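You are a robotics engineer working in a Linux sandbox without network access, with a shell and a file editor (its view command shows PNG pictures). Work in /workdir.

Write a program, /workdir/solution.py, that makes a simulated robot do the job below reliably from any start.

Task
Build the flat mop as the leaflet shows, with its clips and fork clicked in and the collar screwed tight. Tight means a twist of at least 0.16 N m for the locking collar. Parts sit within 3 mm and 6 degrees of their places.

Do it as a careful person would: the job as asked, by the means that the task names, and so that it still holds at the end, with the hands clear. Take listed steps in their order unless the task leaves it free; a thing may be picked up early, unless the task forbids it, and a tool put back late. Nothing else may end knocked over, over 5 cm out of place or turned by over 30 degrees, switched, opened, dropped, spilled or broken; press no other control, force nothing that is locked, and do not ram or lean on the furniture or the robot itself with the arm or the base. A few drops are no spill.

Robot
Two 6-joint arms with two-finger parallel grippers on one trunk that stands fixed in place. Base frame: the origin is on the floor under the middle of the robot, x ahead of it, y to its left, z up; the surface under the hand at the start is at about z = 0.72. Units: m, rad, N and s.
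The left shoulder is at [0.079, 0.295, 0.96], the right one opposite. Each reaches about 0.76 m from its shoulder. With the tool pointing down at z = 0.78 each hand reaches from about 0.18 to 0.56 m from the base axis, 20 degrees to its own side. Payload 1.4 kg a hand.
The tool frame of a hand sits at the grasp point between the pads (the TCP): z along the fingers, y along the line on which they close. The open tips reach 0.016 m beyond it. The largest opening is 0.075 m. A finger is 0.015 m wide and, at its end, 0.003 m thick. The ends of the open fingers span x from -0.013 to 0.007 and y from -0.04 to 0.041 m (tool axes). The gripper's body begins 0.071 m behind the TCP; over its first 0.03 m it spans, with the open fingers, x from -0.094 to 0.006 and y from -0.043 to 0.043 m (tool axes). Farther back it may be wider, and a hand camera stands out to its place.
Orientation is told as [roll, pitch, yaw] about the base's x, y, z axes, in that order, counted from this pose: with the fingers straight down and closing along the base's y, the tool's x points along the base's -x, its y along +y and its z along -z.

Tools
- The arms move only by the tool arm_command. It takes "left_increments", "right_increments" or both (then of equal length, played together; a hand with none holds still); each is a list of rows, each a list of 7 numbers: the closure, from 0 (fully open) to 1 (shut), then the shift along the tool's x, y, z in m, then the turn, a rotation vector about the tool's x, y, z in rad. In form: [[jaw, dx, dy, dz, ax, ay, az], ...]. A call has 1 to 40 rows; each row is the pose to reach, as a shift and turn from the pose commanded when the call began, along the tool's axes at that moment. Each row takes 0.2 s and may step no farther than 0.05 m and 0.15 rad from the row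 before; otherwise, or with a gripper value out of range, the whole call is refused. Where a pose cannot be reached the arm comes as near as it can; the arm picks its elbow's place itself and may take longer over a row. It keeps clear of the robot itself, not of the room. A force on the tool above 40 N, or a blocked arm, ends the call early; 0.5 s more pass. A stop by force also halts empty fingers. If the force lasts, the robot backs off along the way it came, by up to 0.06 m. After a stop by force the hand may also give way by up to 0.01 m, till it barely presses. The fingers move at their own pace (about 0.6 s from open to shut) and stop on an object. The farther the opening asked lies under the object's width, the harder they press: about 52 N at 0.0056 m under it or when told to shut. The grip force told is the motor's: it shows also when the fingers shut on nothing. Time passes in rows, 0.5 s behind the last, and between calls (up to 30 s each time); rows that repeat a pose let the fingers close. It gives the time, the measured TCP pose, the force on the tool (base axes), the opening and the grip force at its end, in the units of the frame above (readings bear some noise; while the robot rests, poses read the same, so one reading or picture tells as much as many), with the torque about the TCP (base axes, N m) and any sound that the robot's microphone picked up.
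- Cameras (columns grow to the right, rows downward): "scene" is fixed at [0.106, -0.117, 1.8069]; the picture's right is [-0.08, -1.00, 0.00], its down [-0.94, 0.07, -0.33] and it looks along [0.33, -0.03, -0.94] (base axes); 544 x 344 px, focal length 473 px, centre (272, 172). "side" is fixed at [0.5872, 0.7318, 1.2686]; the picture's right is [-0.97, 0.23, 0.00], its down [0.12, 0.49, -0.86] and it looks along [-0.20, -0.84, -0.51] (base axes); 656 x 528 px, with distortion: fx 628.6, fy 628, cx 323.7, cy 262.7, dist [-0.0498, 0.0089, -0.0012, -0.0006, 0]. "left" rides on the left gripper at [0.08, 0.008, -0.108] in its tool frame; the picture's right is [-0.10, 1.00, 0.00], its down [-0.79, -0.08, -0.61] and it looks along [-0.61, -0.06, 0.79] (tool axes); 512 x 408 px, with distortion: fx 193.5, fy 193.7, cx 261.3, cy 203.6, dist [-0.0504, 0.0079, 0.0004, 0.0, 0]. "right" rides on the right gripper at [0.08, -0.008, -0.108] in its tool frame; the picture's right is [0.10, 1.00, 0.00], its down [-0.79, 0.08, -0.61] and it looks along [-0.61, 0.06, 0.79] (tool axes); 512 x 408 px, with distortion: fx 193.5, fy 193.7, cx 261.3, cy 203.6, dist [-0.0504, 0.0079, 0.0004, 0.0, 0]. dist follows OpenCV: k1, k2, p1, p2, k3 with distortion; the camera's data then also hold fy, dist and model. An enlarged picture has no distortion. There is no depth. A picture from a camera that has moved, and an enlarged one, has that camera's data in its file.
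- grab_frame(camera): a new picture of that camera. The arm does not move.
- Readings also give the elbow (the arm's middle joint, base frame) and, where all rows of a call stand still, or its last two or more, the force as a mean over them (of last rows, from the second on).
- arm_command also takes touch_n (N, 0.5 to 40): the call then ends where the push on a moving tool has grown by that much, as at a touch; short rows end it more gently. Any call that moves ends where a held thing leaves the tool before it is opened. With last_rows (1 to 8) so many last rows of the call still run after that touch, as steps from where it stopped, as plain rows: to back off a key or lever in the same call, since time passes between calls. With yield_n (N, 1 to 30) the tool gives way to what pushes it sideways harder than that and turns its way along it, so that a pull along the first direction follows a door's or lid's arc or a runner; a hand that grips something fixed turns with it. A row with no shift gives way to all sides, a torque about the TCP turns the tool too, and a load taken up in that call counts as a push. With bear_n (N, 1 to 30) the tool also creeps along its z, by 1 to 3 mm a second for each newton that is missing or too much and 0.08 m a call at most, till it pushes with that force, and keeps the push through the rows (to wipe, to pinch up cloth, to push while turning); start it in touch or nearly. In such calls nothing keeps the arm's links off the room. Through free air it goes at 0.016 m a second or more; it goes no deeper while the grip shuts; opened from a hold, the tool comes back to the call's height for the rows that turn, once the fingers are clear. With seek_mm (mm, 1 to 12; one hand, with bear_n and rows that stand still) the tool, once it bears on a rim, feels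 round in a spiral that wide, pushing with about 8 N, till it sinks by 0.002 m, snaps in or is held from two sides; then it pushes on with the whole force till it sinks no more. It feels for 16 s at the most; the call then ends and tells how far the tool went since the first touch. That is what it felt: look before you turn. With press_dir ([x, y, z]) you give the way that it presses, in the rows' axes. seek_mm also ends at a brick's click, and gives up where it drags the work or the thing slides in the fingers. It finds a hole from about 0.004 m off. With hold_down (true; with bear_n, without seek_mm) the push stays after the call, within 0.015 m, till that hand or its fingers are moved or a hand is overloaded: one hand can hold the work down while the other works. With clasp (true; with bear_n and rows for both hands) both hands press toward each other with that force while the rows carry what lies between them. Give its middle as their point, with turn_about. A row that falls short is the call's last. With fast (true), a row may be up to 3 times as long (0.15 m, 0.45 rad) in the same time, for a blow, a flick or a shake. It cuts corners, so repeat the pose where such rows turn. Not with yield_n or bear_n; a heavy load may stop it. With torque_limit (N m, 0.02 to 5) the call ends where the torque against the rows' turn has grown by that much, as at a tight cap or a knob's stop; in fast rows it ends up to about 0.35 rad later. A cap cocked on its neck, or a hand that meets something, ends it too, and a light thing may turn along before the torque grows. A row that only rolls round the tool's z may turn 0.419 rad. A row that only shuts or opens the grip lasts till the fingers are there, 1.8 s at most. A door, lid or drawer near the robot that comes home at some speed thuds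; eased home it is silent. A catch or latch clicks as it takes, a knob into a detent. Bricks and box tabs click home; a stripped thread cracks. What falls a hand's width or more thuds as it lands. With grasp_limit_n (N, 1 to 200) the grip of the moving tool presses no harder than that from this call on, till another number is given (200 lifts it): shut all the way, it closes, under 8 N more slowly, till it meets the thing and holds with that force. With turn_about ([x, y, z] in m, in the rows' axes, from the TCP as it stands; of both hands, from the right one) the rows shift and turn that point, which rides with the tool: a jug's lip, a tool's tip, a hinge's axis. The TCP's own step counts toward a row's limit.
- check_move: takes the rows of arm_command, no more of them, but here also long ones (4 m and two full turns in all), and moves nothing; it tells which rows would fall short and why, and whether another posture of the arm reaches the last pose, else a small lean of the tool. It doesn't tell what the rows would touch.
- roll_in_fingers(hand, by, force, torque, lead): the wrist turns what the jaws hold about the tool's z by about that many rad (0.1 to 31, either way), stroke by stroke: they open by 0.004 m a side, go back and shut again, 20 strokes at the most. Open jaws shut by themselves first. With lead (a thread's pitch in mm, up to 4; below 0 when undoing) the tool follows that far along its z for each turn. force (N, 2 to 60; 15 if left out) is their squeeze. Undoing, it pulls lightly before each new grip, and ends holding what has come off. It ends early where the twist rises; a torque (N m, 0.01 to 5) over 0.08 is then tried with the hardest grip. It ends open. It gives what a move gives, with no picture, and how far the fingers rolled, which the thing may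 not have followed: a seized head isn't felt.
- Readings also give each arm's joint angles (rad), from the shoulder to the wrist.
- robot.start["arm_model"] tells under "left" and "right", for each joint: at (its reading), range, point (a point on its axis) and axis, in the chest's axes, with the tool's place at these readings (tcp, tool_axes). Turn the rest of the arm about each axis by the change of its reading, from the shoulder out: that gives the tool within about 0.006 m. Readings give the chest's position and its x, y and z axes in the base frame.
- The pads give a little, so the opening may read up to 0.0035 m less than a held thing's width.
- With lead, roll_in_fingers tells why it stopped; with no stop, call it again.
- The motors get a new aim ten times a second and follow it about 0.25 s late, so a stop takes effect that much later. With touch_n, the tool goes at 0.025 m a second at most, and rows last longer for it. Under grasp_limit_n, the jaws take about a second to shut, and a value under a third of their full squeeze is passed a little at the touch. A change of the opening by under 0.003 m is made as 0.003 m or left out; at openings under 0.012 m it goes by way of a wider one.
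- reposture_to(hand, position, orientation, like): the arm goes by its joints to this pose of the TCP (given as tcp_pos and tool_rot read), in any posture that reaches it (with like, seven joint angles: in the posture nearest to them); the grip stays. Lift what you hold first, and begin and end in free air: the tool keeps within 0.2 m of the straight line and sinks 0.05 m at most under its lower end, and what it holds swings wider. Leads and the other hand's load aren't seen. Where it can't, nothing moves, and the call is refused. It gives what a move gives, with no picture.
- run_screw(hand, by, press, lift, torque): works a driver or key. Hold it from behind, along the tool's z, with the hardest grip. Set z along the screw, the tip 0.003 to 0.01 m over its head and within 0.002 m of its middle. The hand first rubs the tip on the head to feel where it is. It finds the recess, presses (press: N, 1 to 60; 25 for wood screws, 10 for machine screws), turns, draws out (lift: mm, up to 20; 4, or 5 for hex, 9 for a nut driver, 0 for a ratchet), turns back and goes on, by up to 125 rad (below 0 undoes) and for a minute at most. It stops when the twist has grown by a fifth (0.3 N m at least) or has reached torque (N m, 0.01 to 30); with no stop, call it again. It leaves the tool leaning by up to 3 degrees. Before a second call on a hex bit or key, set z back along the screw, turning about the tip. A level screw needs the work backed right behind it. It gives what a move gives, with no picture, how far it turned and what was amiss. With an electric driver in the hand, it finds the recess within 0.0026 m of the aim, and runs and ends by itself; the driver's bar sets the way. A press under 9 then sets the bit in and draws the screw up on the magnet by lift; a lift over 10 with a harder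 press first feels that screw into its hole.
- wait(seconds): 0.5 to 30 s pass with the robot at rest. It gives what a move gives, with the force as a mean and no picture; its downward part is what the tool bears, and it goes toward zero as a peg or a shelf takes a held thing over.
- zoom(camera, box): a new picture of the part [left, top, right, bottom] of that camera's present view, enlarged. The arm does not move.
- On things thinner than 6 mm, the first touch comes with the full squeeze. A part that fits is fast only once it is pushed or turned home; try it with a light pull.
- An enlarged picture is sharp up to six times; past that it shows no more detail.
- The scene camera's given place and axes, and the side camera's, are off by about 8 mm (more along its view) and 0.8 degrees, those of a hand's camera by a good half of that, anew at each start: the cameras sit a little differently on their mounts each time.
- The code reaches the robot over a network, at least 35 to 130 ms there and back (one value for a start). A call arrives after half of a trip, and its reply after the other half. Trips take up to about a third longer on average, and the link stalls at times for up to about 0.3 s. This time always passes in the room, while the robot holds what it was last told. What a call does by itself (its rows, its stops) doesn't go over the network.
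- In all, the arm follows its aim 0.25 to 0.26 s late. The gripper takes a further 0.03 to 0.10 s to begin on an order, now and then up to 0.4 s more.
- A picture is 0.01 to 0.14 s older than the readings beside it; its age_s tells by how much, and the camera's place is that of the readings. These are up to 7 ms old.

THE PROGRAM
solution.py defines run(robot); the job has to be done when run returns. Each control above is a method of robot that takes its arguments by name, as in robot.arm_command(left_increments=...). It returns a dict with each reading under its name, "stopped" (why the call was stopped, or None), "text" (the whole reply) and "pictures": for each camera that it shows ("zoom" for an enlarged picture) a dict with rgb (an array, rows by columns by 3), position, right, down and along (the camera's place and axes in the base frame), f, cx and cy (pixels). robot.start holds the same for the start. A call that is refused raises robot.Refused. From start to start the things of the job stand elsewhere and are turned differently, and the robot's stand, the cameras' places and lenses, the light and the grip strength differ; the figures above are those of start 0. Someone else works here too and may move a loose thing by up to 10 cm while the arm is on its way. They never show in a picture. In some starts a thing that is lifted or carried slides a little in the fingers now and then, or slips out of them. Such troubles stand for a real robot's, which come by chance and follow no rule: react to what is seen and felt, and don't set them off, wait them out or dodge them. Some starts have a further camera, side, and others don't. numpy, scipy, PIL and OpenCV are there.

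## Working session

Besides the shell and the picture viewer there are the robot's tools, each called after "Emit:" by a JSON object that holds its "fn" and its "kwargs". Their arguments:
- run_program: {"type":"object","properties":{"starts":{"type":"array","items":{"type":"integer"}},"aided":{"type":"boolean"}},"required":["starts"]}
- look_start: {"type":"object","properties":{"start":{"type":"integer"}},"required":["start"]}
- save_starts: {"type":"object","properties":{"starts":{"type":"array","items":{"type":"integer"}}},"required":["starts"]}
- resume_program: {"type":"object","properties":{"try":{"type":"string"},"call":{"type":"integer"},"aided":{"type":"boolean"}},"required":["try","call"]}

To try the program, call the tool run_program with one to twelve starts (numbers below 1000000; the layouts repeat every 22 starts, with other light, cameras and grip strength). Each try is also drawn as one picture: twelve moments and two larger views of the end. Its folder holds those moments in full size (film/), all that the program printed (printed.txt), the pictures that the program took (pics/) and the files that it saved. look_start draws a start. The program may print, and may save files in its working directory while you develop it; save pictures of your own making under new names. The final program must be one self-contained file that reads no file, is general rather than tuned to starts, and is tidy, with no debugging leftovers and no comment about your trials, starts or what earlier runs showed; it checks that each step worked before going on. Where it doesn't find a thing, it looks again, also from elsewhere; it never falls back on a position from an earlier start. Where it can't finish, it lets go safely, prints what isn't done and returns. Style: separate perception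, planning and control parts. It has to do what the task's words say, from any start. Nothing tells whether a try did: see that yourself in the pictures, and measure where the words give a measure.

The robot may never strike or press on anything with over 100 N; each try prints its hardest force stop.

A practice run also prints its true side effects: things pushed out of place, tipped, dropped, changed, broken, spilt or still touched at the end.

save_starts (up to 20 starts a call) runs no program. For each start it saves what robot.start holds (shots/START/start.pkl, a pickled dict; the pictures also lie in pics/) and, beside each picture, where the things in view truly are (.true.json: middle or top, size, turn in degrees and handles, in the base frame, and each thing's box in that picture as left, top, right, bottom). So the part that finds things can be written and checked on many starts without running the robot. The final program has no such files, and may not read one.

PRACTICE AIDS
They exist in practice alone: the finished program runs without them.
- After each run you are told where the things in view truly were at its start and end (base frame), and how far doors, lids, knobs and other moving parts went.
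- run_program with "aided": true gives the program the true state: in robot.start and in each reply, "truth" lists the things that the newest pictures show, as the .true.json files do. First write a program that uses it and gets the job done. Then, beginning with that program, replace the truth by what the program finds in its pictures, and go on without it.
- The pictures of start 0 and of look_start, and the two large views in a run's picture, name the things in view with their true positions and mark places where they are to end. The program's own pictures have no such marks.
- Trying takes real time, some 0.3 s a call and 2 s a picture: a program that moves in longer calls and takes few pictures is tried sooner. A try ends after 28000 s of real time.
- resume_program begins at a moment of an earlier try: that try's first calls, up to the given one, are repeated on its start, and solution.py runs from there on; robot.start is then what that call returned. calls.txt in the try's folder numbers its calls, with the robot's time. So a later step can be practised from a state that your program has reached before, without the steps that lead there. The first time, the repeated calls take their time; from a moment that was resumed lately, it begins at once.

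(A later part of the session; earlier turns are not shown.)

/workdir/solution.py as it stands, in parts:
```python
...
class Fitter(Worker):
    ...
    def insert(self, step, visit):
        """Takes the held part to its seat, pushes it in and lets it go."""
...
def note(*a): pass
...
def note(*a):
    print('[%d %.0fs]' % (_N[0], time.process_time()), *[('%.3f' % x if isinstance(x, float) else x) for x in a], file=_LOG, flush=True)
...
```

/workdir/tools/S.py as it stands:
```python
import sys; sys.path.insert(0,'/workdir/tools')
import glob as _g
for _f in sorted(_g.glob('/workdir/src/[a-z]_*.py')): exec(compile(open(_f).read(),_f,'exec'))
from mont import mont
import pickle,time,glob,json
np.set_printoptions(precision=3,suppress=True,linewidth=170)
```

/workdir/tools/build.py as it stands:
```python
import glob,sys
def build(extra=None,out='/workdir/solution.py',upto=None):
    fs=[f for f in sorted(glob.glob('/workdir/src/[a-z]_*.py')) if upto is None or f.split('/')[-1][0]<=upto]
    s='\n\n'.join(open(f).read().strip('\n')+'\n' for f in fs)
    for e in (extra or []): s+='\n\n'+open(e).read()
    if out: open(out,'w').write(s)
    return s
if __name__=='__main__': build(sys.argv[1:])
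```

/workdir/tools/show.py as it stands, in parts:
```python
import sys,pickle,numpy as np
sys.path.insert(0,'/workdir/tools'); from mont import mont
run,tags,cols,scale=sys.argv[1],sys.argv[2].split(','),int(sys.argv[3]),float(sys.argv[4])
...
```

```bash
cd /workdir; cat src/j_fitter.py
```

```text
# =============================================================================
# Control: fitting the parts
# =============================================================================

SNAPPING = CLIP, FORK
HOPS = [mm((0, 0), (1.4, 0), (-1.4, 0)), mm((0, 0), (2.8, 0), (-2.8, 0), (0, 1.3), (0, -1.3)),
        mm((1.4, 1.3), (-1.4, -1.3), (1.4, -1.3), (-1.4, 1.3))]
PIN_HOPS = [[hop] for hop in mm((0, 0), (1.7, 0), (-1.7, 0), (0, 1.2), (0, -1.2), (3.2, 0), (-3.2, 0), (0, 0))]
PIN_LEANS = np.array([0 * Z, Z, -Z, -Y, Y]) * 2.3 * DEG
STRIDE, PIN_WEIGHT = 4 * MM, 2.0
COLLAR_HOPS = [mm((0, 0))] * 3


@dataclass
class Fitting:
    """A part that has been let go in its seat, and whether it has been found to be home."""
    step: Step
    seat: np.ndarray
    secured: bool = False


class Fitter(Worker):
    """Puts parts into their seats."""

    def __init__(self, robot):
        super().__init__(robot)
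        self.last = None

    def lacking(self, step, seat):
        """How far the held part still has to go to a seat's pose, by the arm's readings."""
        return (seat - self.arms[self.load.hand].tool @ self.load.pose)[:3, 3] @ seat[:3, :3] @ step.way

    def advance(self, step, seat, depth, pace=0.003):
        """Moves the held part along its way till it should have entered that deep; gives how deep it has."""
        arm, way = self.arms[self.load.hand], seat[:3, :3] @ step.way
        arm.slide(shift((self.lacking(step, seat) - step.depth + depth) * way) @ arm.tool, pace)
        return step.depth - self.lacking(step, seat)

    def line_up(self, step, visit, tolerance=0.55 * MM):
        """Brings the held part by sight to just before its seat; gives the seat's pose and the approach."""
        arm, before = self.arms[visit.hand], shift(-(step.depth + HOVER) * step.way)
        seat = step.kind.twin_near(self.world.plate @ visit.station.seat, visit.pose)
        tip = step.way * (step.kind.hull.corners @ step.way).max()
        way = seat[:3, :3] @ step.way
        target = shift(-6 * MM * way) @ seat @ before @ inv(self.load.pose)
        self.go(arm.hand, shift(-0.008 * way) @ target)
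        approach, planned = Approach(arm, target, way), self.load.gripped
        for attempt in range(5):
            approach.settle(target, 0.45 * MM if attempt else np.inf, apply(self.load.pose, tip))
            close_up = self.check_load(also=[apply(seat @ before, tip) + 0.012 * way])
            plate = sight_plate(self.cameras, self.world, arm.hand, 0 if attempt else 0.01, [close_up], self.load)
            part = arm.tool @ self.load.pose
            seat = step.kind.twin_near(plate @ visit.station.seat, part)
            target = seat @ before @ inv(self.load.pose)
            miss = apply(inv(seat @ before) @ part, tip) - tip
            aside, lean = np.linalg.norm(np.cross(miss, step.way)), np.linalg.norm(gap(part, seat)[3:])
            note("line", attempt, miss * 1000, gap(part, seat)[3:] / DEG)
            home = step.kind.twin_near(self.world.plate @ visit.station.seat, part) @ inv(self.load.pose)
            if self.load.gripped is not planned and not self.space(arm.hand).admits(home, self.load.width):
                raise Trouble(f"the {step.kind.name} has slid too far in the fingers")
            if aside < tolerance * (1 + attempt / 4) and lean < 1.5 * DEG and abs(miss @ step.way) < 2 * MM:
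                break
        return seat, approach

    def line_up_collar(self, step, visit):
        """Brings the collar over the tube, whose top it would hide from there and is so seen from beside it."""
        arm, before = self.arms[visit.hand], shift((step.depth + HOVER) * Z)
        top = apply(self.world.plate @ TUBE_SEAT, TUBE_LENGTH * Z)
        look = beside(self.space(arm.hand), visit.pose @ before @ inv(self.load.pose), self.load, top)
        self.go(arm.hand, shift(0.01 * Z) @ look)
        approach = Approach(arm, look, -Z)
        approach.settle(look)
        view = self.check_load(also=[top - 0.04 * Z, *around(top, 0.015)])
        plate = self.world.plate
        with suppress(Trouble):
            plate = sight_plate(self.cameras, self.world, arm.hand, 0.01, (), self.load)
        view.camera = self.cameras.pose(arm.hand)
        tube = sight_tube(view, plate @ TUBE_SEAT, Thing(COLLAR, arm.tool @ self.load.pose).solids)
        seat = COLLAR.twin_near(tube @ inv(TUBE_SEAT) @ COLLAR_SEAT, visit.pose)
        target = seat @ before @ inv(self.load.pose)
        arm.slide(shift(0.008 * Z) @ target)
        approach.settle(target, 0.5 * MM)
        return seat, approach

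    def probe(self, step, seat, depth=12 * MM):
        """Tries the held part in the opening that it stands before; gives the seat's pose if it goes in that deep."""
        arm, entered = self.arms[self.load.hand], self.advance(step, seat, depth)
        note("IN", step.kind.name, "entered", entered * 1000, "of", depth * 1000, arm.push)
        if entered < depth - 5 * MM:
            arm.exert(4 * seat[:3, :3] @ step.way, apply(arm.tool, PADS))
            entered = step.depth - self.lacking(step, seat)
            note("  nudged", entered * 1000, arm.push)
        return seat if entered > depth - 6.5 * MM else None

    def centre_collar(self, seat, tolerance):
        """Moves the collar aside till the tube's knob, seen through it, is in its middle."""
        arm, height = self.arms[self.load.hand], apply(seat @ inv(COLLAR_SEAT) @ TUBE_SEAT, TUBE_LENGTH * Z)[2]
        for _ in range(4):
            view = self.check_load()
            lip = apply(arm.tool @ self.load.pose, COLLAR_LIP * Z)
            knob = sight_knob(view, np.r_[lip[:2], height])
            note("  knob", None if knob is None else (knob - lip) * 1000)
            if knob is None or np.linalg.norm((knob - lip)[:2]) < tolerance:
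                return
            arm.slide(shift((knob - lip) * (1, 1, 0)) @ arm.tool)

    def probe_collar(self, step, seat):
        """Lowers the collar over the knob and then over the tube's shoulder, on which its lip may land."""
        for depth in mm(14, 28):
            if self.probe(step, seat, depth) is None:
                return None
            self.centre_collar(seat, 1.2 * MM)
        for _ in range(4):
            self.advance(step, seat, 37 * MM)
            self.centre_collar(seat, 0.6 * MM)
            if self.probe(step, seat, 53 * MM) is not None:
                return seat
            self.arms[self.load.hand].relax()
        return None

    def feed(self, arm, plate, home, way, weight=0.0):
        """Moves the tool along a way to a pose, both in the plate's frame; gives the plate's pose and what is left to go.

        The push grows while the tool lags, and the tool bears down with a weight. The light plate gives way to a
        little more, so each stride is checked by sight.
        """
        force, start, lefts = 0.0, plate, [np.inf, np.inf, (home - inv(plate) @ arm.tool)[:3, 3] @ way]
        while 0 < lefts[-1] < lefts[-3] - STRIDE / 2 and force < 3 and np.linalg.norm(gap(start, plate)[:3]) < 0.012:
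            ahead, before = plate[:3, :3] @ way, arm.tool
            arm.exert(force * ahead - weight * Z, apply(before, PADS), plate @ shift((STRIDE - lefts[-1]) * way) @ home)
            self.world.calibration.loosen_plate(3 * MM)
            with suppress(Trouble):
                plate = sight_plate(self.cameras, self.world, arm.hand, 0.012, (), self.load)
            lefts.append((home - inv(plate) @ arm.tool)[:3, 3] @ way)
            note("FEED", force, "left", lefts[-1] * 1000, "slid", gap(start, plate)[:3] @ ahead * 1000, arm.push @ plate[:3, :3], gap(home, inv(plate) @ arm.tool)[[1, 2, 4, 5]] * (1000, 1000, 1 / DEG, 1 / DEG))
            force = max(force + 1 - gap(before, arm.tool)[:3] @ ahead / STRIDE, 0)
        return plate, lefts[-1]

    def probe_pin(self, step, seat):
        """Feeds the pin through the holes, leaning it another way if it misses the far one, or else out again.

        Gives the seat if it stays in. Once past the first rim it bears down: if it lifts the plate, it takes it along.
        """
        arm = self.arms[self.load.hand]
        on_plate = min(step.seats, key=lambda T: np.linalg.norm(gap(self.world.plate @ T, seat)))
        way, home = on_plate[:3, :3] @ step.way, shift(self.lacking(step, seat) * step.way) @ inv(seat) @ arm.tool
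        plate, left = self.feed(arm, seat @ inv(on_plate), shift((5 * MM - step.depth) * way) @ on_plate @ home, way)
        for lean in PIN_LEANS:
            leaning = on_plate @ turn(lean)
            plate, left = self.feed(arm, plate, leaning @ home, leaning[:3, :3] @ step.way, PIN_WEIGHT)
            if left < 4 * MM:
                return plate @ on_plate
            arm.relax()
            if left > 15 * MM:
                break
            note("lean after", lean / DEG)
            plate, _ = self.feed(arm, plate, shift(-(left + 6 * MM) * way) @ on_plate @ home, -way, PIN_WEIGHT)
        plate, left = self.feed(arm, plate, shift(-(step.depth + HOVER) * way) @ on_plate @ home, -way, PIN_WEIGHT)
        return plate @ on_plate if left > 10 * MM else None

    def enter(self, step, visit):
        """Feels for the opening: a part that lands on the rim is lifted and tried a little aside. Gives the seat."""
        arm = self.arms[visit.hand]
        probe = {PIN: self.probe_pin, COLLAR: self.probe_collar}.get(step.kind, self.probe)
        for hops in {PIN: PIN_HOPS, COLLAR: COLLAR_HOPS}.get(step.kind, HOPS):
            seat, approach = (self.line_up_collar if step.kind is COLLAR else self.line_up)(step, visit)
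            start = arm.tool
            across = start[:3, 1] * np.copysign(1, start[:3, 1] @ seat[:3, 1])
            sideways = np.c_[unit(np.cross(across, approach.way)), across]
            for hop in hops:
                if hop.any():
                    note("hop", hop * 1000)
                    approach.settle(shift(sideways @ hop) @ start, 0.5 * MM)
                with arm.way_back():
                    entered = probe(step, seat)
                if entered is not None:
                    return entered
                arm.relax()
                arm.slide(shift(-0.004 * approach.way) @ start, 0.004)
            self.world.calibration.loosen_plate(2 * MM)
        raise Trouble(f"the {step.kind.name} does not go in")

    def lower_socket(self, step, seat):
        """Lowers the socket to the fork's floor, past the low walls on which it may land."""
        arm = self.arms[self.load.hand]
        start, lacks = arm.tool, []
        for aside in mm(0, 2.5, -2.5, 4.5, -4.5, 0):
            if lacks:
                arm.slide(shift(aside * seat[:3, 1]) @ start, 0.003)
            self.advance(step, seat, step.depth + 2 * MM)
            arm.exert(-5 * Z, apply(arm.tool, PADS))
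            lacks.append(self.lacking(step, seat))
            note("LACK", aside * 1000, lacks[-1] * 1000, arm.push)
            arm.relax()
            if lacks[-1] < max(2.3 * MM, lacks[0] - 3.5 * MM):
                break

    def bear(self, arm, point, forces):
        """Presses down harder and harder till there is a click."""
        for force in forces:
            if self.link.latched or not arm.exert(-force * Z, apply(arm.tool, point)):
                break
            note("PRESS", force, apply(arm.tool, point) * 1000, arm.push, self.link.latched)
        arm.relax()

    def press(self, step, seat, short=0.0):
        """Pushes on a part that lies that far short of its seat, with the fingertips or by a pinch; gives the hand."""
        visit = plan_press(self.world, step, seat)
        arm, on_plate = self.arms[visit.hand], inv(self.world.plate) @ visit.tool
        way = visit.pose[:3, :3] @ step.way
        self.park(other_hand(arm.hand))
        arm.open_to(visit.grasp.width)
        self.go(arm.hand, shift(0.025 * Z - (short + 0.015) * way) @ visit.tool)
        approach = Approach(arm, visit.tool, way)
        approach.settle(shift(0.012 * Z - (short + 0.013) * way) @ visit.tool)
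        plate = sight_plate(self.cameras, self.world, arm.hand, 0.01)
        approach.settle(shift(-(short + 0.012) * way) @ plate @ on_plate, 1 * MM)
        with arm.way_back(visit.grasp.width):
            if step is LEVELLING:
                arm.slide(shift(2 * MM * way) @ plate @ on_plate, 0.002)
                arm.exert(2 * way, apply(arm.tool, FINGER_REACH * Z))
                arm.relax()
            elif step.kind is PIN:
                self.feed(arm, plate, shift(2 * MM * way @ plate[:3, :3]) @ on_plate, way @ plate[:3, :3])
                arm.relax()
            else:
                arm.slide(shift(4 * MM * way) @ plate @ on_plate, 0.003)
                arm.open_to(0 if step.kind is SOCKET else visit.grasp.width)
                self.bear(arm, FINGER_REACH * Z, (8, 16, 22, 28, 34))
                arm.open_to(visit.grasp.width)
        arm.slide(shift(-0.025 * way) @ arm.tool, 0.008)
        return arm.hand

    def push_in(self, step, seat):
        """Takes the held part from the opening to the end of its way."""
        arm, way = self.arms[self.load.hand], seat[:3, :3] @ step.way
        if step.kind is SOCKET:
            return self.lower_socket(step, seat)
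        if step.kind is not PIN and self.lacking(step, seat) > 2 * MM:
            self.advance(step, seat, *((step.depth - 0.02, 0.005) if step.kind is COLLAR else (step.depth + 2 * MM,)))
        note("LACK", self.lacking(step, seat) * 1000, arm.push)
        if step.kind in SNAPPING:
            return self.bear(arm, PADS, (9, 14, 18, 22))
        arm.exert((2 if step.kind is PIN else 5) * way, apply(arm.tool, PADS))
        note("LACK", self.lacking(step, seat) * 1000, arm.push, self.link.latched)
        arm.relax()

    def insert(self, step, visit):
        """Takes the held part to its seat, pushes it in and lets it go."""
        arm = self.arms[visit.hand]
        if step.kind in SNAPPING:
            self.link.latched = False
        seat = self.enter(step, visit)
        try:
            self.push_in(step, seat)
        except Trouble as trouble:
            print(f"While the {step.kind.name} went in, {trouble}.")
            arm.relax()
        self.world.built.append((step.kind, visit.station.seat))
        self.last = Fitting(step, visit.station.seat)
        self.let_go()

    def inspect(self, step, seat, hand=None, looks=3):
        """A fitted part's pose in its seat's frame, as a hand sees it from where it is or from elsewhere; or None."""
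        world = self.world
        middle = apply(world.plate @ seat, step.kind.middle)
        across = (world.plate @ seat)[:3, :3] @ step.way * (step.kind is PIN)
        for left in reversed(range(looks)):
            if not hand or abs(unit(middle - self.cameras.pose(hand)[:3, 3]) @ across) > ACROSS:
                hand = self.look_at(middle, (0.16, 0.2, 0.25, 0.3, 0.36, 0.45), across=across)
            world.calibration.loosen_plate(3 * MM)
            try:
                plate = sight_plate(self.cameras, world, hand, 0.02)
            except Trouble:
                if not left:
                    raise
                hand = None
                continue
            corners = apply(plate @ seat, step.kind.hull.corners)
            view = self.cameras.look(hand, np.vstack([around(corner, 0.012) for corner in corners]))
            others = [Thing(kind, plate @ at) for kind, at in [(PLATE, np.eye(4))] + world.built if at is not seat]
            blockers = [solid for thing in others + world.loose + [world.stand] for solid in thing.solids]
            fit = sight_seated(view, step, plate @ seat, blockers)
            _seated(view, step, plate @ seat, fit, blockers)
            if fit.score > 0.35:
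                return inv(plate @ seat) @ fit.pose
            hand = None
        return None

    def secure(self, hand=None):
        """Sees to it that the part fitted last is home. One that can't be got there counts as loose again."""
        world, fitting = self.world, self.last
        step, seat = fitting.step, fitting.seat
        for attempt in range(4):
            clicked = step.kind in SNAPPING and self.link.latched
            off = self.inspect(step, seat, hand, 1 if clicked else 3)
            short = np.inf if off is None else -off[:3, 3] @ step.way
            needs_push = short > 1.8 * MM if step.kind is PIN else step.kind in SNAPPING and not clicked
            if off is None or attempt == 3 or not needs_push:
                break
            hand = self.press(step, seat, max(short, 0))
        no_socket = step.kind is PIN and self.inspect(STEP_OF[SOCKET], SOCKET_SEAT, hand) is None
        fitting.secured = not no_socket and (clicked or short < step.slack)
        if fitting.secured:
            return self.refasten() if step.kind in (SOCKET, PIN, TUBE) else None
        self.unfit(step, off)
        if no_socket:
            self.unfit(STEP_OF[SOCKET], None)
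        if off is None:
            raise Trouble(f"the {step.kind.name} is not in its seat")
        if no_socket:
            self.pick(plan_pick(world, None, world.loose[-1]), world.loose[-1])
            raise Trouble("the socket has fallen out of the fork")

    def dress_pin(self):
        """Pushes the pin home if it has crept out, and presses on its head till that turns no further."""
        step, hand, before = STEP_OF[PIN], None, np.inf
        seat = next(at for kind, at in self.world.built if kind is PIN)
        for _ in range(8):
            off = self.inspect(step, seat, hand)
            if off is None:
                raise Trouble("the pin is not in its seat")
            short, roll = -off[0, 3], wrap(rotvec(off[:3, :3])[0], np.pi / 2)
            if short > 1.3 * MM:
                hand, before = self.press(step, seat, short), np.inf
            elif abs(roll) > 8 * DEG or abs(roll - before) > 1.8 * DEG:
                hand, before = self.press(LEVELLING, seat, 3 * MM), roll
            else:
                return
        raise Trouble("the pin does not stay square in its seat")

    def unfit(self, step, off):
        """Counts the part fitted last as loose again; off is its pose in its seat's frame, if that is known."""
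        self.last, T = None, self.world.plate @ self.world.built.pop()[1]
        if off is not None:
            out = -(step.depth + off[:3, 3] @ step.way + 0.01) * T[:3, :3] @ step.way
            self.world.loose.append(Thing(step.kind, T @ off, out=out))

    def refasten(self):
        """If the fork has been heard to come loose, presses it back in through the socket."""
        for _ in range(2):
            if not self.link.latched:
                self.press(STEP_OF[SOCKET], SOCKET_SEAT)
```

```bash
cd /workdir; cat src/k_screw.py src/l_main.py; cat tools/x_debug.py tools/x_drop.py
```

```text
# =============================================================================
# Control: screwing the collar tight
# =============================================================================

SCREW_PRESS, MOST_TURNS = 5.0, 6
USUAL_FRICTION, TWIST_RISING, TWIST_AIM = 0.1, 0.09, 0.225


class Screwing:
    """Strokes of one hand round the tube. The first is made in the air, to learn what the aims must lead by.

    The torque read during the free strokes is the joints' friction; what comes on top of it is the collar's twist.
    """

    def __init__(self, worker):
        self.worker, self.world = worker, worker.world
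        self.collar = COLLAR_SEAT @ shift(5 * MM * Z)
        hand, self.orbit = plan_orbit(self.world, self.world.plate @ self.collar)
        self.arm, self.leads, self.friction = worker.arms[hand], [], []
        self.approach = None

    def sight(self):
        """The tool's poses along the stroke, after a look at the plate."""
        self.world.calibration.loosen_plate(2 * MM)
        return sight_plate(self.worker.cameras, self.world, self.arm.hand, 0.01) @ self.collar @ self.orbit

    def rehearse(self):
        arm, tools = self.arm, self.world.plate @ self.collar @ self.orbit
        self.worker.park(other_hand(arm.hand))
        arm.open_to(COLLAR_WIDTH + FINGER_GAP + 8 * MM)
        self.worker.go(arm.hand, tools[0] @ shift(-0.04 * Z))
        tools = self.sight()
        arm.slide(tools[0], 0.006)
        self.approach = Approach(arm, tools[0], tools[1, :3, 3] - tools[0, :3, 3])
        self.approach.settle(tools[0], 1 * MM)
        self.leads = [self.approach.leads[-1]]
        for tool in tools[1:]:
            aim = arm.posture(tool) + np.mean(self.leads[-2:], axis=0)
            arm.play([forward(arm.hand, aim)] * 3)
            self.leads.append(aim - arm.posture())
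        sight_plate(self.worker.cameras, self.world, arm.hand, 0.01)
        self.turn_back(tools)

    def turn_back(self, tools):
        self.arm.follow([self.arm.posture(tool) for tool in (*tools[::-4], tools[0])])

    def stroke(self):
        """Grips the collar, turns it as far as the hand can and lets it go; tells whether it has got tight."""
        arm, link, tools = self.arm, self.worker.link, self.sight()
        self.approach.settle(tools[0], 0.8 * MM)
        centre, marks = apply(tools[0], PADS), np.arange(len(tools))
        aims = np.array([q + lead + give(arm.hand, q, centre, -SCREW_PRESS * Z)
                         for q, lead in zip(map(arm.posture, tools), self.leads)])
        friction = np.mean(self.friction or [np.full(len(marks), USUAL_FRICTION)], axis=0)
        friction = np.convolve(np.pad(friction, 2, "edge"), np.ones(5) / 5, "valid")
        torques, twists, at = [], [0.0], 0.0
        try:
            arm.open_to(0)
            if abs(arm.width + 1.5 * MM - COLLAR_WIDTH) > 3 * MM:
                raise Trouble("the fingers missed the collar")
            self.refasten()
            arm.follow([aims[0]], 0.3)
            latched = link.latched
            while at < marks[-1] - 0.01 and np.mean(twists[-3:]) < TWIST_AIM and link.latched >= latched:
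                at = min(at + (1 / 3 if max(twists[-2:]) > TWIST_RISING or at < 0.9 else 1), marks[-1])
                arm.play([forward(arm.hand, [np.interp(at, marks, column) for column in aims.T])] * 4)
                arm.lead = self.leads[round(at)]
                lever = np.cross(arm.tool[:3, 3] - centre, arm.read("wrist_force"))
                torques.append((at, arm.read("torque")[2] + lever[2]))
                twists.append(torques[-1][1] - np.interp(at, marks, friction))
                _turned(self, at, torques[-1][1], twists[-1], centre)
            tight = np.mean(twists[-3:]) >= TWIST_AIM or link.latched < latched and max(twists[-3:]) > 2 * TWIST_RISING
            self.refasten()
        finally:
            arm.relax()
            arm.open_to(COLLAR_WIDTH + FINGER_GAP)
        if not self.friction or max(np.convolve(twists, np.ones(3) / 3)) < TWIST_RISING:
            self.friction.append(np.interp(marks, *np.transpose(torques)))
        self.turn_back(tools[:int(at) + 1])
        return tight

    def refasten(self):
        """If the fork has been heard to come loose, presses it back in through the gripped collar."""
        if not self.worker.link.latched:
            self.arm.relax()
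            self.worker.bear(self.arm, PADS, (8, 14, 18, 22))

    def run(self):
        """Turns the collar till it is tight."""
        self.rehearse()
        try:
            for _ in range(int(MOST_TURNS * 60 / (len(self.orbit) - 1)) + 1):
                if self.stroke():
                    return
            raise Trouble("the collar does not get tight")
        finally:
            self.arm.slide(self.arm.tool @ shift(-0.045 * Z), 0.006)
def note(*a): pass
# =============================================================================
# Control: the whole job
# =============================================================================

MOST_TROUBLES = 10


class Builder(Fitter):
    """Works through the leaflet's steps, and takes up again what went wrong."""

    def __init__(self, robot):
        super().__init__(robot)
        self.awake = self.tight = self.done = False

    def missing(self):
        """The kinds of the parts that should lie loose."""
        kinds = [step.kind for step in STEPS[len(self.world.built):]]
        if self.load:
            kinds.remove(self.load.kind)
        return kinds

    @staticmethod
    def purpose(step, kind, T):
        """The step, if a part that lies so is to be taken for it. A socket that has fallen is first stood up."""
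        return step if kind is step.kind and (kind is not SOCKET or T[2, 2] > 0.9) else None

    def choose(self, step):
        """The visit that takes the next part for a step, or else one that is in its way; and that part."""
        world = self.world
        things = sorted((thing for thing in world.loose if thing.kind is step.kind), key=lambda thing: -thing.score)
        if not things:
            raise Trouble(f"no {step.kind.name} is in sight")
        if self.purpose(step, SOCKET, things[0].pose):
            self.orient(things[0])
        for closely, thing in itertools.product((False, True), things):
            if closely:
                self.examine(thing)
            with suppress(Trouble):
                return plan_pick(world, self.purpose(step, thing.kind, thing.pose), thing), thing
        other = plan_clearing(world, self.purpose(step, things[0].kind, things[0].pose), things[0])
        return plan_pick(world, None, other), other

    def bring(self, step):
        """Brings a part to its seat, with as many new grips as that needs."""
        for _ in range(12):
            if self.load is None and not self.pick(*self.choose(step)):
                continue
            visit = plan_place(self.world, self.purpose(step, self.load.kind, self.load.lay), self.load)
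            if visit.station.seat is not None:
                checkpoint(self, "holding")
                self.insert(step, visit)
                return self.secure(visit.hand)
            self.put_down(visit)
        raise Trouble(f"the {step.kind.name} does not get to its seat")

    def proceed(self):
        """Does the next thing that is due."""
        if not self.awake:
            self.wake()
            self.awake = True
            self.survey(self.missing())
        elif self.last and not self.last.secured:
            self.secure()
        elif len(self.world.built) < len(STEPS):
            checkpoint(self, f"step {len(self.world.built)}")
            self.bring(STEPS[len(self.world.built)])
        elif not self.tight:
            checkpoint(self, "screw")
            Screwing(self).run()
            self.tight = True
        else:
            self.review()
            self.park(*HANDS)
            self.done = True
            if not self.link.latched:
                print("Not done: click the fork in")

    def review(self):
        """Makes sure that the collar has gone down its thread, and makes good what screwing it has worked loose."""
        off = self.inspect(STEP_OF[COLLAR], COLLAR_SEAT)
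        if off is None or off[2, 3] > 3.5 * MM:
            self.tight = False
            raise Trouble("the collar is not down")
        checkpoint(self, "review")
        self.refasten()
        self.dress_pin()

    def recover(self):
        """Looks at everything anew. A part that gives trouble twice is put down, to be taken afresh.

        If that is the pin, the socket may be at fault and is fitted anew.
        """
        if not self.holds():
            self.load = None
        if not self.awake:
            return
        self.survey(self.missing(), None)
        if self.last and self.last.step.kind is SOCKET:
            self.last.secured = False
        if self.load:
            self.load.troubles += 1
            kind = self.load.kind
            if self.load.troubles > 1 and kind is not TUBE:
                self.put_down(plan_place(self.world, None, self.load))
                if kind is PIN and self.world.built[-1][0] is SOCKET:
                    self.unfit(STEP_OF[SOCKET], np.eye(4))

    def build(self):
        troubles, troubled = [], False
        while not self.done:
            try:
                if troubled:
                    self.recover()
                troubled = False
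                self.proceed()
            except Trouble as trouble:
                print(f"Trouble: {trouble}.")
                note("TROUBLE", trouble)
                checkpoint(self, "trouble")
                troubled = True
                troubles.append(len(self.world.built))
                if troubles.count(troubles[-1]) >= MOST_TROUBLES:
                    return self.give_up()

    def give_up(self):
        """Puts down what a hand holds, parks the arms and tells what is not done."""
        if self.holds():
            with suppress(Trouble):
                self.put_down(plan_place(self.world, None, self.load))
        for hand in HANDS:
            with suppress(Trouble):
                self.park(hand)
        left = [f"fit the {step.kind.name}" for step in STEPS[len(self.world.built):]]
        print("Not done:", ", ".join(left + ["tighten the collar"] * (not self.tight) + ["set the pin square"]))


def run(robot):
    Builder(robot).build()
import pickle, time, os, sys, traceback, json
np.set_printoptions(precision=2, suppress=True, linewidth=200)
_LOG = open('log.txt', 'w'); _N = [0]; _W = [None]; _TRUTH = {}; _FITS = []
def note(*a):
    print('[%d %.0fs]' % (_N[0], time.process_time()), *[('%.3f' % x if isinstance(x, float) else x) for x in a], file=_LOG, flush=True)
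_call = Link.call
def _logged(self, name, **kw):
    _N[0] += 1
    r = _call(self, name, **kw)
    for t in r.get('truth', []):
        if 'size' in t: _TRUTH.setdefault(t['name'], []).append((_N[0], t))
    if name != 'zoom':
        h = 'left' if 'left_increments' in kw else 'right'
        opts = {k: v for k, v in kw.items() if 'increments' not in k}
        txt = r['text']; lines = [l for l in txt.split('\n') if 'out of reach' in l or not l.startswith(('left', 'right', 'time', 'chest', 'head', 'stops so'))]
        rows = kw.get(h + '_increments', [])
        if opts or r['stopped'] or len(rows) == 1 or lines:
            note('  cmd', h, len(rows), {k: (np.round(v, 2) if isinstance(v, list) else v) for k, v in opts.items()}, 'F', np.array(r[h + '_wrist_force']), 'T', np.array(r[h + '_torque']), 'w %.1f' % (r[h + '_gripper_width'] * 1000), '|', ' / '.join(lines)[:400])
    return r
Link.call = _logged
KN={'mop plate':PLATE,'cloth clip':CLIP,'swivel fork':FORK,'handle socket':SOCKET,'pivot pin':PIN,'handle tube':TUBE,'locking collar':COLLAR,'handle stand':STAND}
def _truth(kind, middle):
    name = [n for n, k in KN.items() if k is kind]
    ts = _TRUTH.get(name[0], []) if name else []
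    if not ts: return ''
    ts = [t for n, t in ts if n >= ts[-1][0] - (8 if kind is CLIP else 0)]
    t = min(ts[::-1], key=lambda t: np.linalg.norm(t['centre'] - middle))
    return 'err %s true %s yaw %s tilt %s' % (((middle - t['centre']) * 1000).round(1), t['centre'], t['yaw'], t['tilt'])
def _save(view, shape, T, txt, blockers=()):
    im = ((np.clip(view.image, 0, 255) / 255) ** 0.65 * 255).astype(np.uint8)
    e = visible_edges(shape, T, view, blockers)
    for p, w in zip(e.uv, e.weight): cv2.circle(im, (int(round(p[0])), int(round(p[1]))), 1, (0, 255, 0) if w == 1 else (255, 0, 255), -1)
    cv2.putText(im, txt, (4, 22), 0, 0.7, (255, 255, 0), 2)
    cv2.imwrite('fit_%03d_%s.jpg' % (_N[0], txt.split()[0]), im[..., ::-1])
def _plain(x):
    if isinstance(x, View): return dict(_view=cv2.imencode('.png', x.rgb)[1], camera=x.camera, f=x.f, centre=x.centre, chroma=x.table_chroma, blockers=_plain(x.blockers))
    if isinstance(x, Solid): return dict(_solid=x.corners.astype(np.float32), planes=x.planes.astype(np.float32))
    if isinstance(x, (list, tuple)): return [_plain(y) for y in x]
    return x
_vinit = View.__init__
def _vkeep(self, rgb, *a, **k): _vinit(self, rgb, *a, **k); self.rgb = rgb
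View.__init__ = _vkeep
def _record(tag, **k):
    os.makedirs('rec', exist_ok=True); pickle.dump({n: _plain(v) for n, v in k.items()}, open('rec/%03d_%s.pkl' % (_N[0], tag), 'wb'))
_fit = fit_edges
def fit_edges(shape, T, views, *a, **k):
    f = _fit(shape, T, views, *a, **k); _FITS.append((f, shape, views)); del _FITS[:-40]; return f
def _wrap(name, last=False):
    inner = globals()[name]
    def outer(*a, **k):
        del _FITS[:]
        res = None
        try:
            res = inner(*a, **k); return res
        finally:
            if _FITS:
                f, shape, views = _FITS[-1] if last else max(_FITS, key=lambda x: x[0].score)
                if name == 'sight_load':
                    _record('load', view=a[0], tool=a[1], kind=a[2].kind.name, pose=a[2].pose, gripped=a[2].gripped, width=a[2].width, blockers=a[3], result=res and res.pose, truth=_truth(a[2].kind, apply(a[1] @ a[2].pose, a[2].kind.middle)))
                    if res is not None: f = min((x[0] for x in _FITS), key=lambda f: np.abs(inv(a[1]) @ f.pose @ shift(-PADS) @ a[2].gripped - res.pose).max())
                if name == 'sight_thing':
                    _record('thing', view=views[0], kind=a[3].kind.name, pose=a[3].pose, result=f.pose, blockers=a[1].blockers(a[3]), truth=_truth(a[3].kind, apply(f.pose, a[3].kind.middle)))
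                    if res is not None: f = min((x[0] for x in _FITS), key=lambda f: np.abs(f.pose - res[0]).max())
                txt = '%s %.2f %.2f n%d' % (name.split('_')[1], f.support, f.colour, f.count)
                _save(views[-1], shape, f.pose, txt)
                extra = ''
                if name == 'sight_thing': extra = a[3].kind.name + ' ' + _truth(a[3].kind, apply(f.pose, a[3].kind.middle)) + ' yaw %.1f' % np.degrees(heading(f.pose[:3, 0]))
                if name == 'sight_tube': extra = gap(a[1], f.pose)[3:] / DEG; _record('tube', view=a[0], foot=a[1], blockers=a[2])
                if name == 'fit_plate': extra = _truth(PLATE, apply(f.pose, PLATE.middle)) + ' yaw %.1f' % np.degrees(heading(f.pose[:3, 0]))
                if name == 'sight_load': extra = gap(a[1] @ shift(PADS), f.pose); extra = str(np.r_[extra[:3] @ a[1][:3, :3] * 1000, extra[3:] @ a[1][:3, :3] / DEG]) + ' ' + _truth(a[2].kind, apply(f.pose @ shift(-PADS) @ a[2].gripped, a[2].kind.middle))
                note(' ', txt, extra)
    globals()[name] = outer
_wrap('sight_thing'); _wrap('sight_tube'); _wrap('fit_plate'); _wrap('sight_load'); _wrap('find_plate'); _wrap('fit_fingertips')
_first = Transfer.first_visit
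def _first_logged(self, *a, **k):
    v = _first(self, *a, **k)
    note('plan', ','.join(u.hand[0] + '%d' % (np.degrees(np.arccos(-u.tool[2, 2].clip(-1, 1))) * np.sign(-u.tool[2, 0])) for u in self.chain), 'cost', float(self.total), 'at', v.tool[:3, 3], 'crooked' * (v.station.cost > 0), 'spare %.0f' % (1000 * self.spaces[0].calibration.posture(v.hand, v.tool)[1]))
    return v
Transfer.first_visit = _first_logged
_survey = Worker.survey
def _survey_logged(self, *a, **k):
    try: return _survey(self, *a, **k)
    finally:
        for t in self.world.loose + [self.world.stand, self.world.leaflet]:
            if t: note('  found', t.kind.name, t.score, t.middle, _truth(t.kind, t.middle))
        note('  wall', self.world.wall)
Worker.survey = _survey_logged
_KINDS = [PLATE, LEAFLET, STAND, CLIP, FORK, SOCKET, PIN, TUBE, COLLAR]
def checkpoint(w, tag):
    wd = w.world; th = lambda t: t and (_KINDS.index(t.kind), t.pose, t.score, t.out)
    seats = [s for st in STEPS for s in st.seats]
    d = dict(n=_N[0], state=wd.calibration.state, spread=wd.calibration.spread, built=[(_KINDS.index(k), [i for i, s in enumerate(seats) if s is T][0]) for k, T in wd.built],
             loose=[th(t) for t in wd.loose], stand=th(wd.stand), leaflet=th(wd.leaflet), bare=wd.bare, wall=wd.wall, mounts=w.cameras.mounts, chromas=w.cameras.chromas,
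             lenses={k: dict(v, rgb=np.zeros(v['rgb'].shape, bool)) for k, v in w.cameras.lenses.items()}, closure={h: a.closure for h, a in w.arms.items()}, aim={h: a.aim for h, a in w.arms.items()},
             load=w.load and (w.load.hand, _KINDS.index(w.load.kind), w.load.width, w.load.lay, w.load.pose, w.load.gripped), last=w.last and (STEPS.index(w.last.step), 0, 0, 0, w.link.latched, w.last.secured), latched=w.link.latched)
    import gzip; pickle.dump(d, gzip.open('ck_%03d.pkl' % _N[0], 'wb')); note('CHECKPOINT', tag)
def restore(robot, path):
    import gzip; d = pickle.load(gzip.open(path)); robot.start['pictures'] = d['lenses']; w = globals().get('Builder', Fitter)(robot); wd = w.world; _N[0] = d['n']
    th = lambda t: t and Thing(_KINDS[t[0]], *t[1:], *([0.06 * Z] * (len(t) == 3 and _KINDS[t[0]] is TUBE))); seats = [s for st in STEPS for s in st.seats]
    wd.calibration.state, wd.calibration.spread = d['state'], d['spread']; wd.built = [(_KINDS[k], seats[i]) for k, i in d['built']]
    wd.loose = [th(t) for t in d['loose']]; wd.stand, wd.leaflet, wd.bare, wd.wall = th(d['stand']), th(d['leaflet']), d['bare'], d['wall']
    w.cameras.mounts, w.cameras.chromas = d['mounts'], d['chromas']
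    for h, a in w.arms.items(): a.closure = d['closure'][h]; a.aim = d.get('aim', {}).get(h, a.aim)
    l = d['load']
    if l: w.load = Load(l[0], _KINDS[l[1]], l[2], *([np.eye(4)] * (len(l) == 5)), *l[3:])
    l = d.get('last')
    if l and wd.built: w.last = Fitting(STEPS[l[0]], wd.built[-1][1], l[5])
    w.link.latched = d.get('latched', True)
    w.awake = True
    return w
def guarded(f):
    def run(robot):
        try: f(robot)
        except Exception as e:
            note(traceback.format_exc()[-1500:]); _print('ended:', repr(e)[:150])
        note('END')
    return run

def _seated(view, step, T, fit, others):
    _save(view, step.kind.shape, fit.pose, 'seated %.2f' % fit.score, others); _record('seated', view=view, kind=step.kind.name, T=T, result=fit.pose, blockers=others)
    note("SEATED", step.kind.name, gap(np.eye(4), inv(T) @ fit.pose) * np.r_[[1000] * 3, [1 / DEG] * 3], fit.score, _truth(step.kind, apply(T, step.kind.middle)))
def _turned(s, at, torque, twist, centre):
    d = {KN.get(t['name']): t for t in s.arm.link.readings.get('truth', [])}
    note('  t %.1f %.3f tw %.3f' % (at, torque, twist), 'F', s.arm.push, 'off', (apply(s.arm.tool, PADS) - centre) * 1000, ' '.join('%s %s' % (k.name[:2], d[k]['yaw']) for k in (COLLAR, SOCKET, FORK, PLATE) if k in d), d[COLLAR]['centre'][2] if COLLAR in d else '')
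_print = print
def print(*a, **k):
    if 'file' in k: return _print(*a, **k)
    note('PRINT', *a)
_search = search
def search(kind, views, *a, **k):
    r = _search(kind, views, *a, **k); note('  search', kind.name, np.array([t.score for t in r])); return r
_tiles = Cameras.tiles
def _tiles_logged(self, name, *a):
    v = _tiles(self, name, *a); _record('tiles', views=v, name=name); return v
Cameras.tiles = _tiles_logged
def verdict(w):
    d = {}
    for cam, pts in (('scene', None),):
        r = w.link.robot.zoom(camera=cam, box=w.cameras.frame(cam, pts))
        for t in r.get('truth', []):
            if 'size' in t and t['name'] in KN: d.setdefault(KN[t['name']], []).append(t)
    if PLATE not in d: return
    P = d[PLATE][0]; R = rot(Z * P['yaw'] * DEG)
    note('VERDICT', ' | '.join('%s %s y%d t%d' % (k.name[:2], np.round((np.array(t['centre']) - P['centre']) @ R * 1000).astype(int), wrap((t['yaw'] - P['yaw']) * DEG, np.pi) / DEG * bool(k.period), t['tilt']) for k, ts in d.items() if k not in (PLATE, STAND) for t in ts), 'latched', w.link.latched)
_travel = Arm.travel
_DROPS = []; _RNG = [None]
def _dropping(self, route):
    w = _W[0]
    if w and w.load and w.load.hand == self.hand and w.load.kind in _DROPS:
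        _DROPS.remove(w.load.kind); share = _RNG[0].uniform(0.1, 0.9) * (len(route) - 1); k = int(share)
        _travel(self, np.vstack([route[:k + 1], route[k] + (route[k + 1] - route[k]) * (share - k)]))
        note('DROP', w.load.kind.name, apply(self.tool @ w.load.pose, w.load.kind.middle))
        self.open_to(self.width + 0.012); self.open_to(0)
        raise Trouble('dropped on purpose')
    return _travel(self, route)
Arm.travel = _dropping
@guarded
def run(robot):
    w = _W[0] = Builder(robot)
    _RNG[0] = np.random.default_rng(int(abs(sum(robot.start['left_tcp_pos'])) * 1e6))
    kinds = [CLIP, FORK, SOCKET, PIN, TUBE, COLLAR]
    _DROPS[:] = [kinds[i] for i in _RNG[0].permutation(6)[:4]]
    note('DROPS', [k.name for k in _DROPS])
    w.build()
    verdict(w)
```

```bash
cd /workdir; cat > tools/final.py <<'F'
import re,sys
sys.path.insert(0,'/workdir/tools')
from build import build
s=build(out=None)
s=re.sub(r'^ *(note|_seated|_turned|checkpoint)\(.*\)\n','',s,flags=re.M)
s=s.replace('def note(*a): pass\n','')
open(sys.argv[1] if len(sys.argv)>1 else '/workdir/solution.py','w').write(s)
F
python tools/final.py /tmp/fin.py; cd /tmp; python -m pyflakes fin.py; python -c "import fin"; wc fin.py; cd /workdir; cat tools/tr.sh tools/lg.sh; cat tools/D.py; ls runs | grep 049; tools/lg.sh 049_start29 470 530 'settle|lead|cmd' 170 | head -60
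```

```text
  2732  16330 133032 fin.py
#!/bin/bash
# troubles per run
for d in /workdir/runs/$1_*; do echo "== $(basename $d) $(grep -c 'CHECKPOINT step' $d/log.txt) steps; $(tail -1 $d/log.txt)"; grep "TROUBLE\|Error" $d/log.txt | sed 's/ [0-9]*s\] TROUBLE/]/' | cut -c1-130 | awk '{k=$0; sub(/^\[[0-9]*\] /,"",k); if (k!=p) printf "%s%s", (NR>1?"\n":""), $0; else printf " +"; p=k} END {print ""}' | head -${2:-8}; done
#!/bin/bash
# log lines of run $1 from call $2 to $3 (pattern to drop: $4)
awk -v a=$2 -v b=$3 '{n=$1; gsub(/\[/,"",n); if ($1 ~ /^\[/) c=n+0; if (c>=a && c<=b) print}' /workdir/runs/$1/log.txt | sed "s,head pan.*1.042.,,; s,. stops so far: [0-9]*. the hardest at [0-9]* N,," | grep -v "${4:-settle\|cmd .*| $\|CHECKPOINT\|PRINT}" | sed 's/ [0-9]*s\]/]/; s/  */ /g; s/\[ /[/g; s/ \]/]/g' | cut -c1-${5:-175}
from S import *
import os
def load(run): return pickle.load(open(run+'/log.pkl','rb'))
RUNS=sorted(glob.glob('/workdir/runs/009_*')+glob.glob('/workdir/runs/010_*'))
G=lambda a,g=0.65:((np.asarray(a)/255.)**g*255).astype(np.uint8)
KN={'mop plate':PLATE,'cloth clip':CLIP,'swivel fork':FORK,'handle socket':SOCKET,'pivot pin':PIN,'handle tube':TUBE,'locking collar':COLLAR,'handle stand':STAND}
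BY={k.name:k for k in KN.values()}
def campose(c): return pose(Rotation.from_matrix(np.c_[c['right'],c['down'],c['along']]).as_matrix(),c['position'])
def tpose(t):
    k=KN[t['name']]; R=rot(Z*t['yaw']*DEG)@(rot(X*np.pi/2) if t['tilt']>45 else np.eye(3)); return pose(R,t['centre']-R@k.middle)
def things(log): return [(KN[t['name']],tpose(t)) for l in log if l['tag']=='things' for t in l['things'] if t['name'] in KN]
def tchroma(log,cam):
    c=[l for l in log if l['tag']=='wide' and l['cam']==cam][0]['pic']; v=View(c['rgb'],campose(c),c['f'],(c['cx']-.5,c['cy']-.5),(0,0))
    uv=v.project(disc(0.2,0.01)+[0.45,-0.1,0.72]); uv=uv[v.shows(uv)]; a,b=chroma(sample(v.image,uv)); return np.median(a),np.median(b)
def mkview(log,l,cam=None):
    c=l['pic']; h=l['cam']; bl=[s.moved(l['read'][h]) for s in finger_solids(l['width'][h])] if h in HANDS else []
    v=View(c['rgb'],campose(c),c['f'],(c['cx']-.5,c['cy']-.5),tchroma(log,h),bl); v.rgb=c['rgb']
    if cam is not None:
        D=cam@inv(v.camera); v.camera=cam; v.blockers=[s.moved(D) for s in v.blockers]
    return v
def overlay(v,shape,T,txt='',blockers=(),im=None,g=0.65):
    im=G(np.clip(v.image,0,255),g).copy() if im is None else im; e=visible_edges(shape,T,v,blockers)
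    for p,w in zip(e.uv,e.weight): cv2.circle(im,(int(round(p[0])),int(round(p[1]))),1,(0,255,0) if w==1 else (255,0,255),-1)
    cv2.putText(im,txt,(4,24),0,0.8,(255,255,0),2); return im
def calibrated(r,log):
    pl=pickle.load(open('/tmp/plates.pkl','rb')); c=Calibration(); P=[T for k,T in things(log) if k is PLATE][0]; c.state[-3:]=P[0,3],P[1,3],heading(P[:3,0]); c.spread[-3:,-3:]=np.diag([4e-4,4e-4,.006])**2
    for i,l in enumerate(log):
        if l['tag']=='plate':
            h=l['cam']; rd=l['read'][h]; c.update(h,rd,Fit(c.tool(h,rd)@inv(rd)@pl[r,i][0],pl[r,i][1],1,1,99))
    return c
def calview(log,l,c):
    h=l['cam']; return mkview(log,l,c.tool(h,l['read'][h])@inv(l['read'][h])@campose(l['pic'])) if h in HANDS else mkview(log,l)
def _rich(x):
    if isinstance(x,dict) and '_view' in x:
        rgb=cv2.imdecode(x['_view'],1); v=View(rgb,x['camera'],x['f'],x['centre'],x['chroma'],_rich(x['blockers'])); v.rgb=rgb; return v
    if isinstance(x,dict) and '_solid' in x: return Solid(x['_solid'].astype(float),x['planes'].astype(float))
    if isinstance(x,list): return [_rich(y) for y in x]
    return x
class Rec:
    def __init__(s,f):
        s.__dict__.update({k:_rich(v) for k,v in pickle.load(open(f,'rb')).items()}); s.file=f
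        if isinstance(getattr(s,'kind',0),str): s.kind=BY[s.kind]
def recs(pat,kind=None):
    out=[]
    for f in sorted(glob.glob('/workdir/runs/'+pat)):
        if kind is None or pickle.load(open(f,'rb')).get('kind')==kind: out.append(Rec(f))
    return out
def big(v,shape,T,scale=2,g=0.55,txt=''):
    im=cv2.resize(G(v.rgb,g),None,fx=scale,fy=scale,interpolation=cv2.INTER_CUBIC); e=visible_edges(shape,T,v)
    for p,w in zip((e.uv+.5)*scale-.5,e.weight): cv2.circle(im,(int(round(p[0])),int(round(p[1]))),1,(0,255,0) if w==1 else (0,0,255),-1)
    uv=v.project(apply(T,shape.corners))*scale; lo=np.maximum(uv.min(0)-25,0).astype(int); hi=(uv.max(0)+25).astype(int)
    im=im[lo[1]:hi[1],lo[0]:hi[0]].copy(); cv2.putText(im,txt,(4,18),0,0.55,(255,255,0),2); return im
def sheet(ims,cols,path='/workdir/view/a.png'):
    h=max(i.shape[0] for i in ims); w=max(i.shape[1] for i in ims); rows=-(-len(ims)//cols); S=np.zeros((h*rows,w*cols,3),np.uint8)
    for k,i in enumerate(ims): S[k//cols*h:k//cols*h+i.shape[0],k%cols*w:k%cols*w+i.shape[1]]=i
    cv2.imwrite(path,S[...,::-1])
_KINDS=[PLATE,LEAFLET,STAND,CLIP,FORK,SOCKET,PIN,TUBE,COLLAR]
def ckworld(path):
    import gzip; d=pickle.load(gzip.open('/workdir/runs/'+path)); c=Calibration(); w=World(c); c.state,c.spread=d['state'],d['spread']
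    th=lambda t:t and Thing(_KINDS[t[0]],t[1],t[2]); seats=[s for st in STEPS for s in st.seats]
    w.built=[(_KINDS[k],seats[i]) for k,i in d['built']]; w.loose=[th(t) for t in d['loose']]; w.stand,w.leaflet,w.bare,w.wall=th(d['stand']),th(d['leaflet']),d['bare'],d['wall']
    w.d=d; w.load=d['load'] and Load(d['load'][0],_KINDS[d['load'][1]],d['load'][2],*([np.eye(4)]*(len(d['load'])==5)),*d['load'][3:]); return w
_IDX={}
def nextview(r,k=1):
    """the k-th zoom after a record's view, from the same place"""
    run=os.path.dirname(os.path.dirname(r.file))
    if run not in _IDX: _IDX[run]=[(f,json.load(open(f))) for f in sorted(glob.glob(run+'/pics/*_zoom.json'),key=lambda f:int(os.path.basename(f).split('_')[0]))]
    L=_IDX[run]; v=r.view
    for i,(f,j) in enumerate(L):
        if abs(j['f']-v.f)<0.2 and abs(j['cx']-.5-v.centre[0])<0.2 and abs(j['cy']-.5-v.centre[1])<0.2 and np.array_equal(cv2.imread(f[:-4]+'png')[...,::-1],v.rgb):
            f,j=L[i+k]; rgb=cv2.imread(f[:-4]+'png')[...,::-1].copy(); w=View(rgb,v.camera,j['f'],(j['cx']-.5,j['cy']-.5),v.table_chroma,v.blockers); w.rgb=rgb; return w
049_start29
049_start30
049_start31
049_start32
049_start33
049_start34
[471] plate 0.82 0.90 n163 err [0.3 1. 0.] true [0.407, -0.045, 0.729] yaw 0.0 tilt 0 yaw 1.0
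[471] fused [0.18 0.02 0.17] [0.06 -0.42 -0.02] of [0.23 0.03 -0.01]
[471] FEED 0.832 left 2.062 slid 1.518 [-2.72 -1.05 -0.81] [0.59 -1.19 -0.12 0.13]
[473] plate 0.82 0.87 n164 err [-0.4 1.1 -0.2] true [0.407, -0.045, 0.729] yaw 0.0 tilt 0 yaw 1.1
[473] fused [0.19 0.01 0.19] [0.06 -0.45 -0.04] of [0.29 0.01 0.16]
[473] FEED 1.404 left 0.544 slid 2.218 [-0.17 1.4 0.1] [0.53 -1.15 -0.4 -0.03]
[475] plate 0.84 0.90 n162 err [-1.4 1.1 0.] true [0.407, -0.045, 0.729] yaw 0.0 tilt 0 yaw 1.2
[475] fused [0.24 0.02 0.2] [0.06 -0.53 -0.05] of [0.36 0.02 0.01]
[475] FEED 1.850 left 0.371 slid 3.098 [-4.02 -1.12 -0.12] [0.29 -0.72 -0.79 -0.27]
[475] LACK 0.551 [-4. -1.2 -0.1]
[476] LACK 0.546 [-1.8 1. 0.2] True
[478] cmd right 1 {} F [1.7 -0.2 -0.1] T [0.01 -0.02 0.02] w 31.9 | 
[481] plate 0.87 0.94 n209 err [1.5 1.6 0.9] true [0.406, -0.045, 0.729] yaw 0.0 tilt 0 yaw 1.0
[481] fused [0.02 0.01 -0.1] [-0.06 -0.01 -0.01] of [-0.08 -0.01 -0.84]
[482] SEATED pin [0.03 0.38 -0.44 -1.31 -2.36 -0.53] 0.751 err [0.9 1.7 0.5] true [0.417, -0.045, 0.762] yaw 0.0 tilt 2
[483] plate 0.86 0.93 n209 err [1.5 1.5 0.9] true [0.406, -0.045, 0.729] yaw 0.0 tilt 0 yaw 1.0
[483] fused [0.01 0.02 -0.08] [-0.03 -0.02 -0.01] of [0.01 0.03 -0.83]
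[484] SEATED socket [0.31 -0.77 -0.87 -0.57 0.06 -0.07] 0.858 err [0.6 1.5 0.1] true [0.407, -0.045, 0.783] yaw -179.0 tilt 0
[484] CHECKPOINT step 7
[484] plan r-22,r-22 cost 0.744 at [0.58 -0.23 0.84] spare 42
[485] cmd right 1 {} F [0. 0.5 -0.7] T [0.02 -0.05 -0.04] w 41.9 | 
[488] settle [0.63 -2. 3.82]
[488] lead [2.98 1.19 13.92 -12.48 -3.15 4.01] run [-1. -1. -1. 1. 1. -1.] q [-0.1 0.92 0.97 1.22 -0.38 1.82] [-0.59 1.95 -3.79]
[489] thing 0.94 0.92 n96 tube err [2.9 0.5 2.7] true [0.575, -0.222, 0.834] yaw -80.0 tilt 0 yaw 3.5
[490] settle [-0.64 0.29 -1.46]
[490] lead [2.03 5.21 4.33 -5. -5.39 1.33] run [-1. -1. -1. 1. 1. -1.] q [-0.08 0.89 1.01 1.18 -0.36 1.83] [-0.02 1.64 -2.29]
[491] pick miss [-0.06 -1.07 -0.09]
[492] pick miss [0.03 1.24 -1.35]
[493] pick miss [0.3 -0.09 2.87]
[494] cmd right 1 {} F [-2.9 0.5 0.4] T [0. -0.01 0.02] w 20.6 | 
[496] slid? 0.921 0.920 [-0.33 0.01 0.08] 0.652
[496] load 0.94 0.96 n65 [-0.38 0.02 0.05 0.24 0.6 0.08] err [3.1 1.6 1.6] true [0.572, -0.222, 0.884] yaw -80.0 tilt 1
[496] plan r-22 cost 0.315 at [0.41 -0.05 0.89] spare 96
[496] CHECKPOINT holding
[497] DROP tube [0.41 -0.05 0.98]
[498] cmd right 1 {} F [0. -0.5 0.] T [-0.04 -0.01 0.06] w 32.6 | heard: thud
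[499] cmd right 1 {} F [-0.4 0.5 -0.6] T [-0.02 0.01 -0.03] w 0.0 | 
[499] PRINT Trouble: dropped on purpose.
[499] TROUBLE dropped on purpose
[499] CHECKPOINT trouble
[505] plate 0.70 0.86 n232 
[507] plate 0.78 0.84 n225 err [0.9 -0.6 1.1] true [0.406, -0.045, 0.729] yaw 0.0 tilt 0 yaw 0.8
[507] fused [0.34 0.44 -0.45] [0.32 -0.08 -0.02] of [0.4 0.55 -1.]
[515] search stand [0.97]
[515] search tube [0.3 0.14 0.14 0.13 0.11 0.06]
[515] search collar [0.65]
[515] found tube 0.650 [0.58 -0.22 0.84] err [244.1 -80.7 92.3] true [0.332, -0.144, 0.743] yaw 168.0 tilt 83
[515] found collar 0.651 [0.48 -0.19 0.73] err [3.3 -1.5 0.8] true [0.477, -0.187, 0.733] yaw 83.0 tilt 0
[515] found stand 0.965 [0.58 -0.22 0.75] err [4.8 -0.6 1.3] true [0.574, -0.223, 0.745] yaw -80.0 tilt 0
[515] found leaflet 0.649 [0.79 -0.32 0.86] 
[515] wall -0.576
[515] CHECKPOINT step 7
[515] plan r-23,r-22 cost 0.638 at [0.57 -0.23 0.84] spare 52
[516] cmd right 1 {} F [-0.5 -0.9 -1.1] T [-0.03 -0.03 0.] w 42.0 | 
[518] settle [1.26 -1.87 3.78]
[518] lead [2.37 4.03 8.32 -4.91 -4.03 4.07] run [-1. -1. -1. 1. 1. -1.] q [-0.1 0.86 1.09 1.12 -0.39 1.81] [-1.19 1.83 -3.69]
[519] thing 0.11 0.46 n73 tube err [252.4 -100.3 92.4] true [0.332, -0.144, 0.743] yaw 168.0 tilt 83 yaw 10.2
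[519] PRINT Trouble: the tube is not where it was.
[519] TROUBLE the tube is not where it was
[519] CHECKPOINT trouble
python3.13: No module named pyflakes
```

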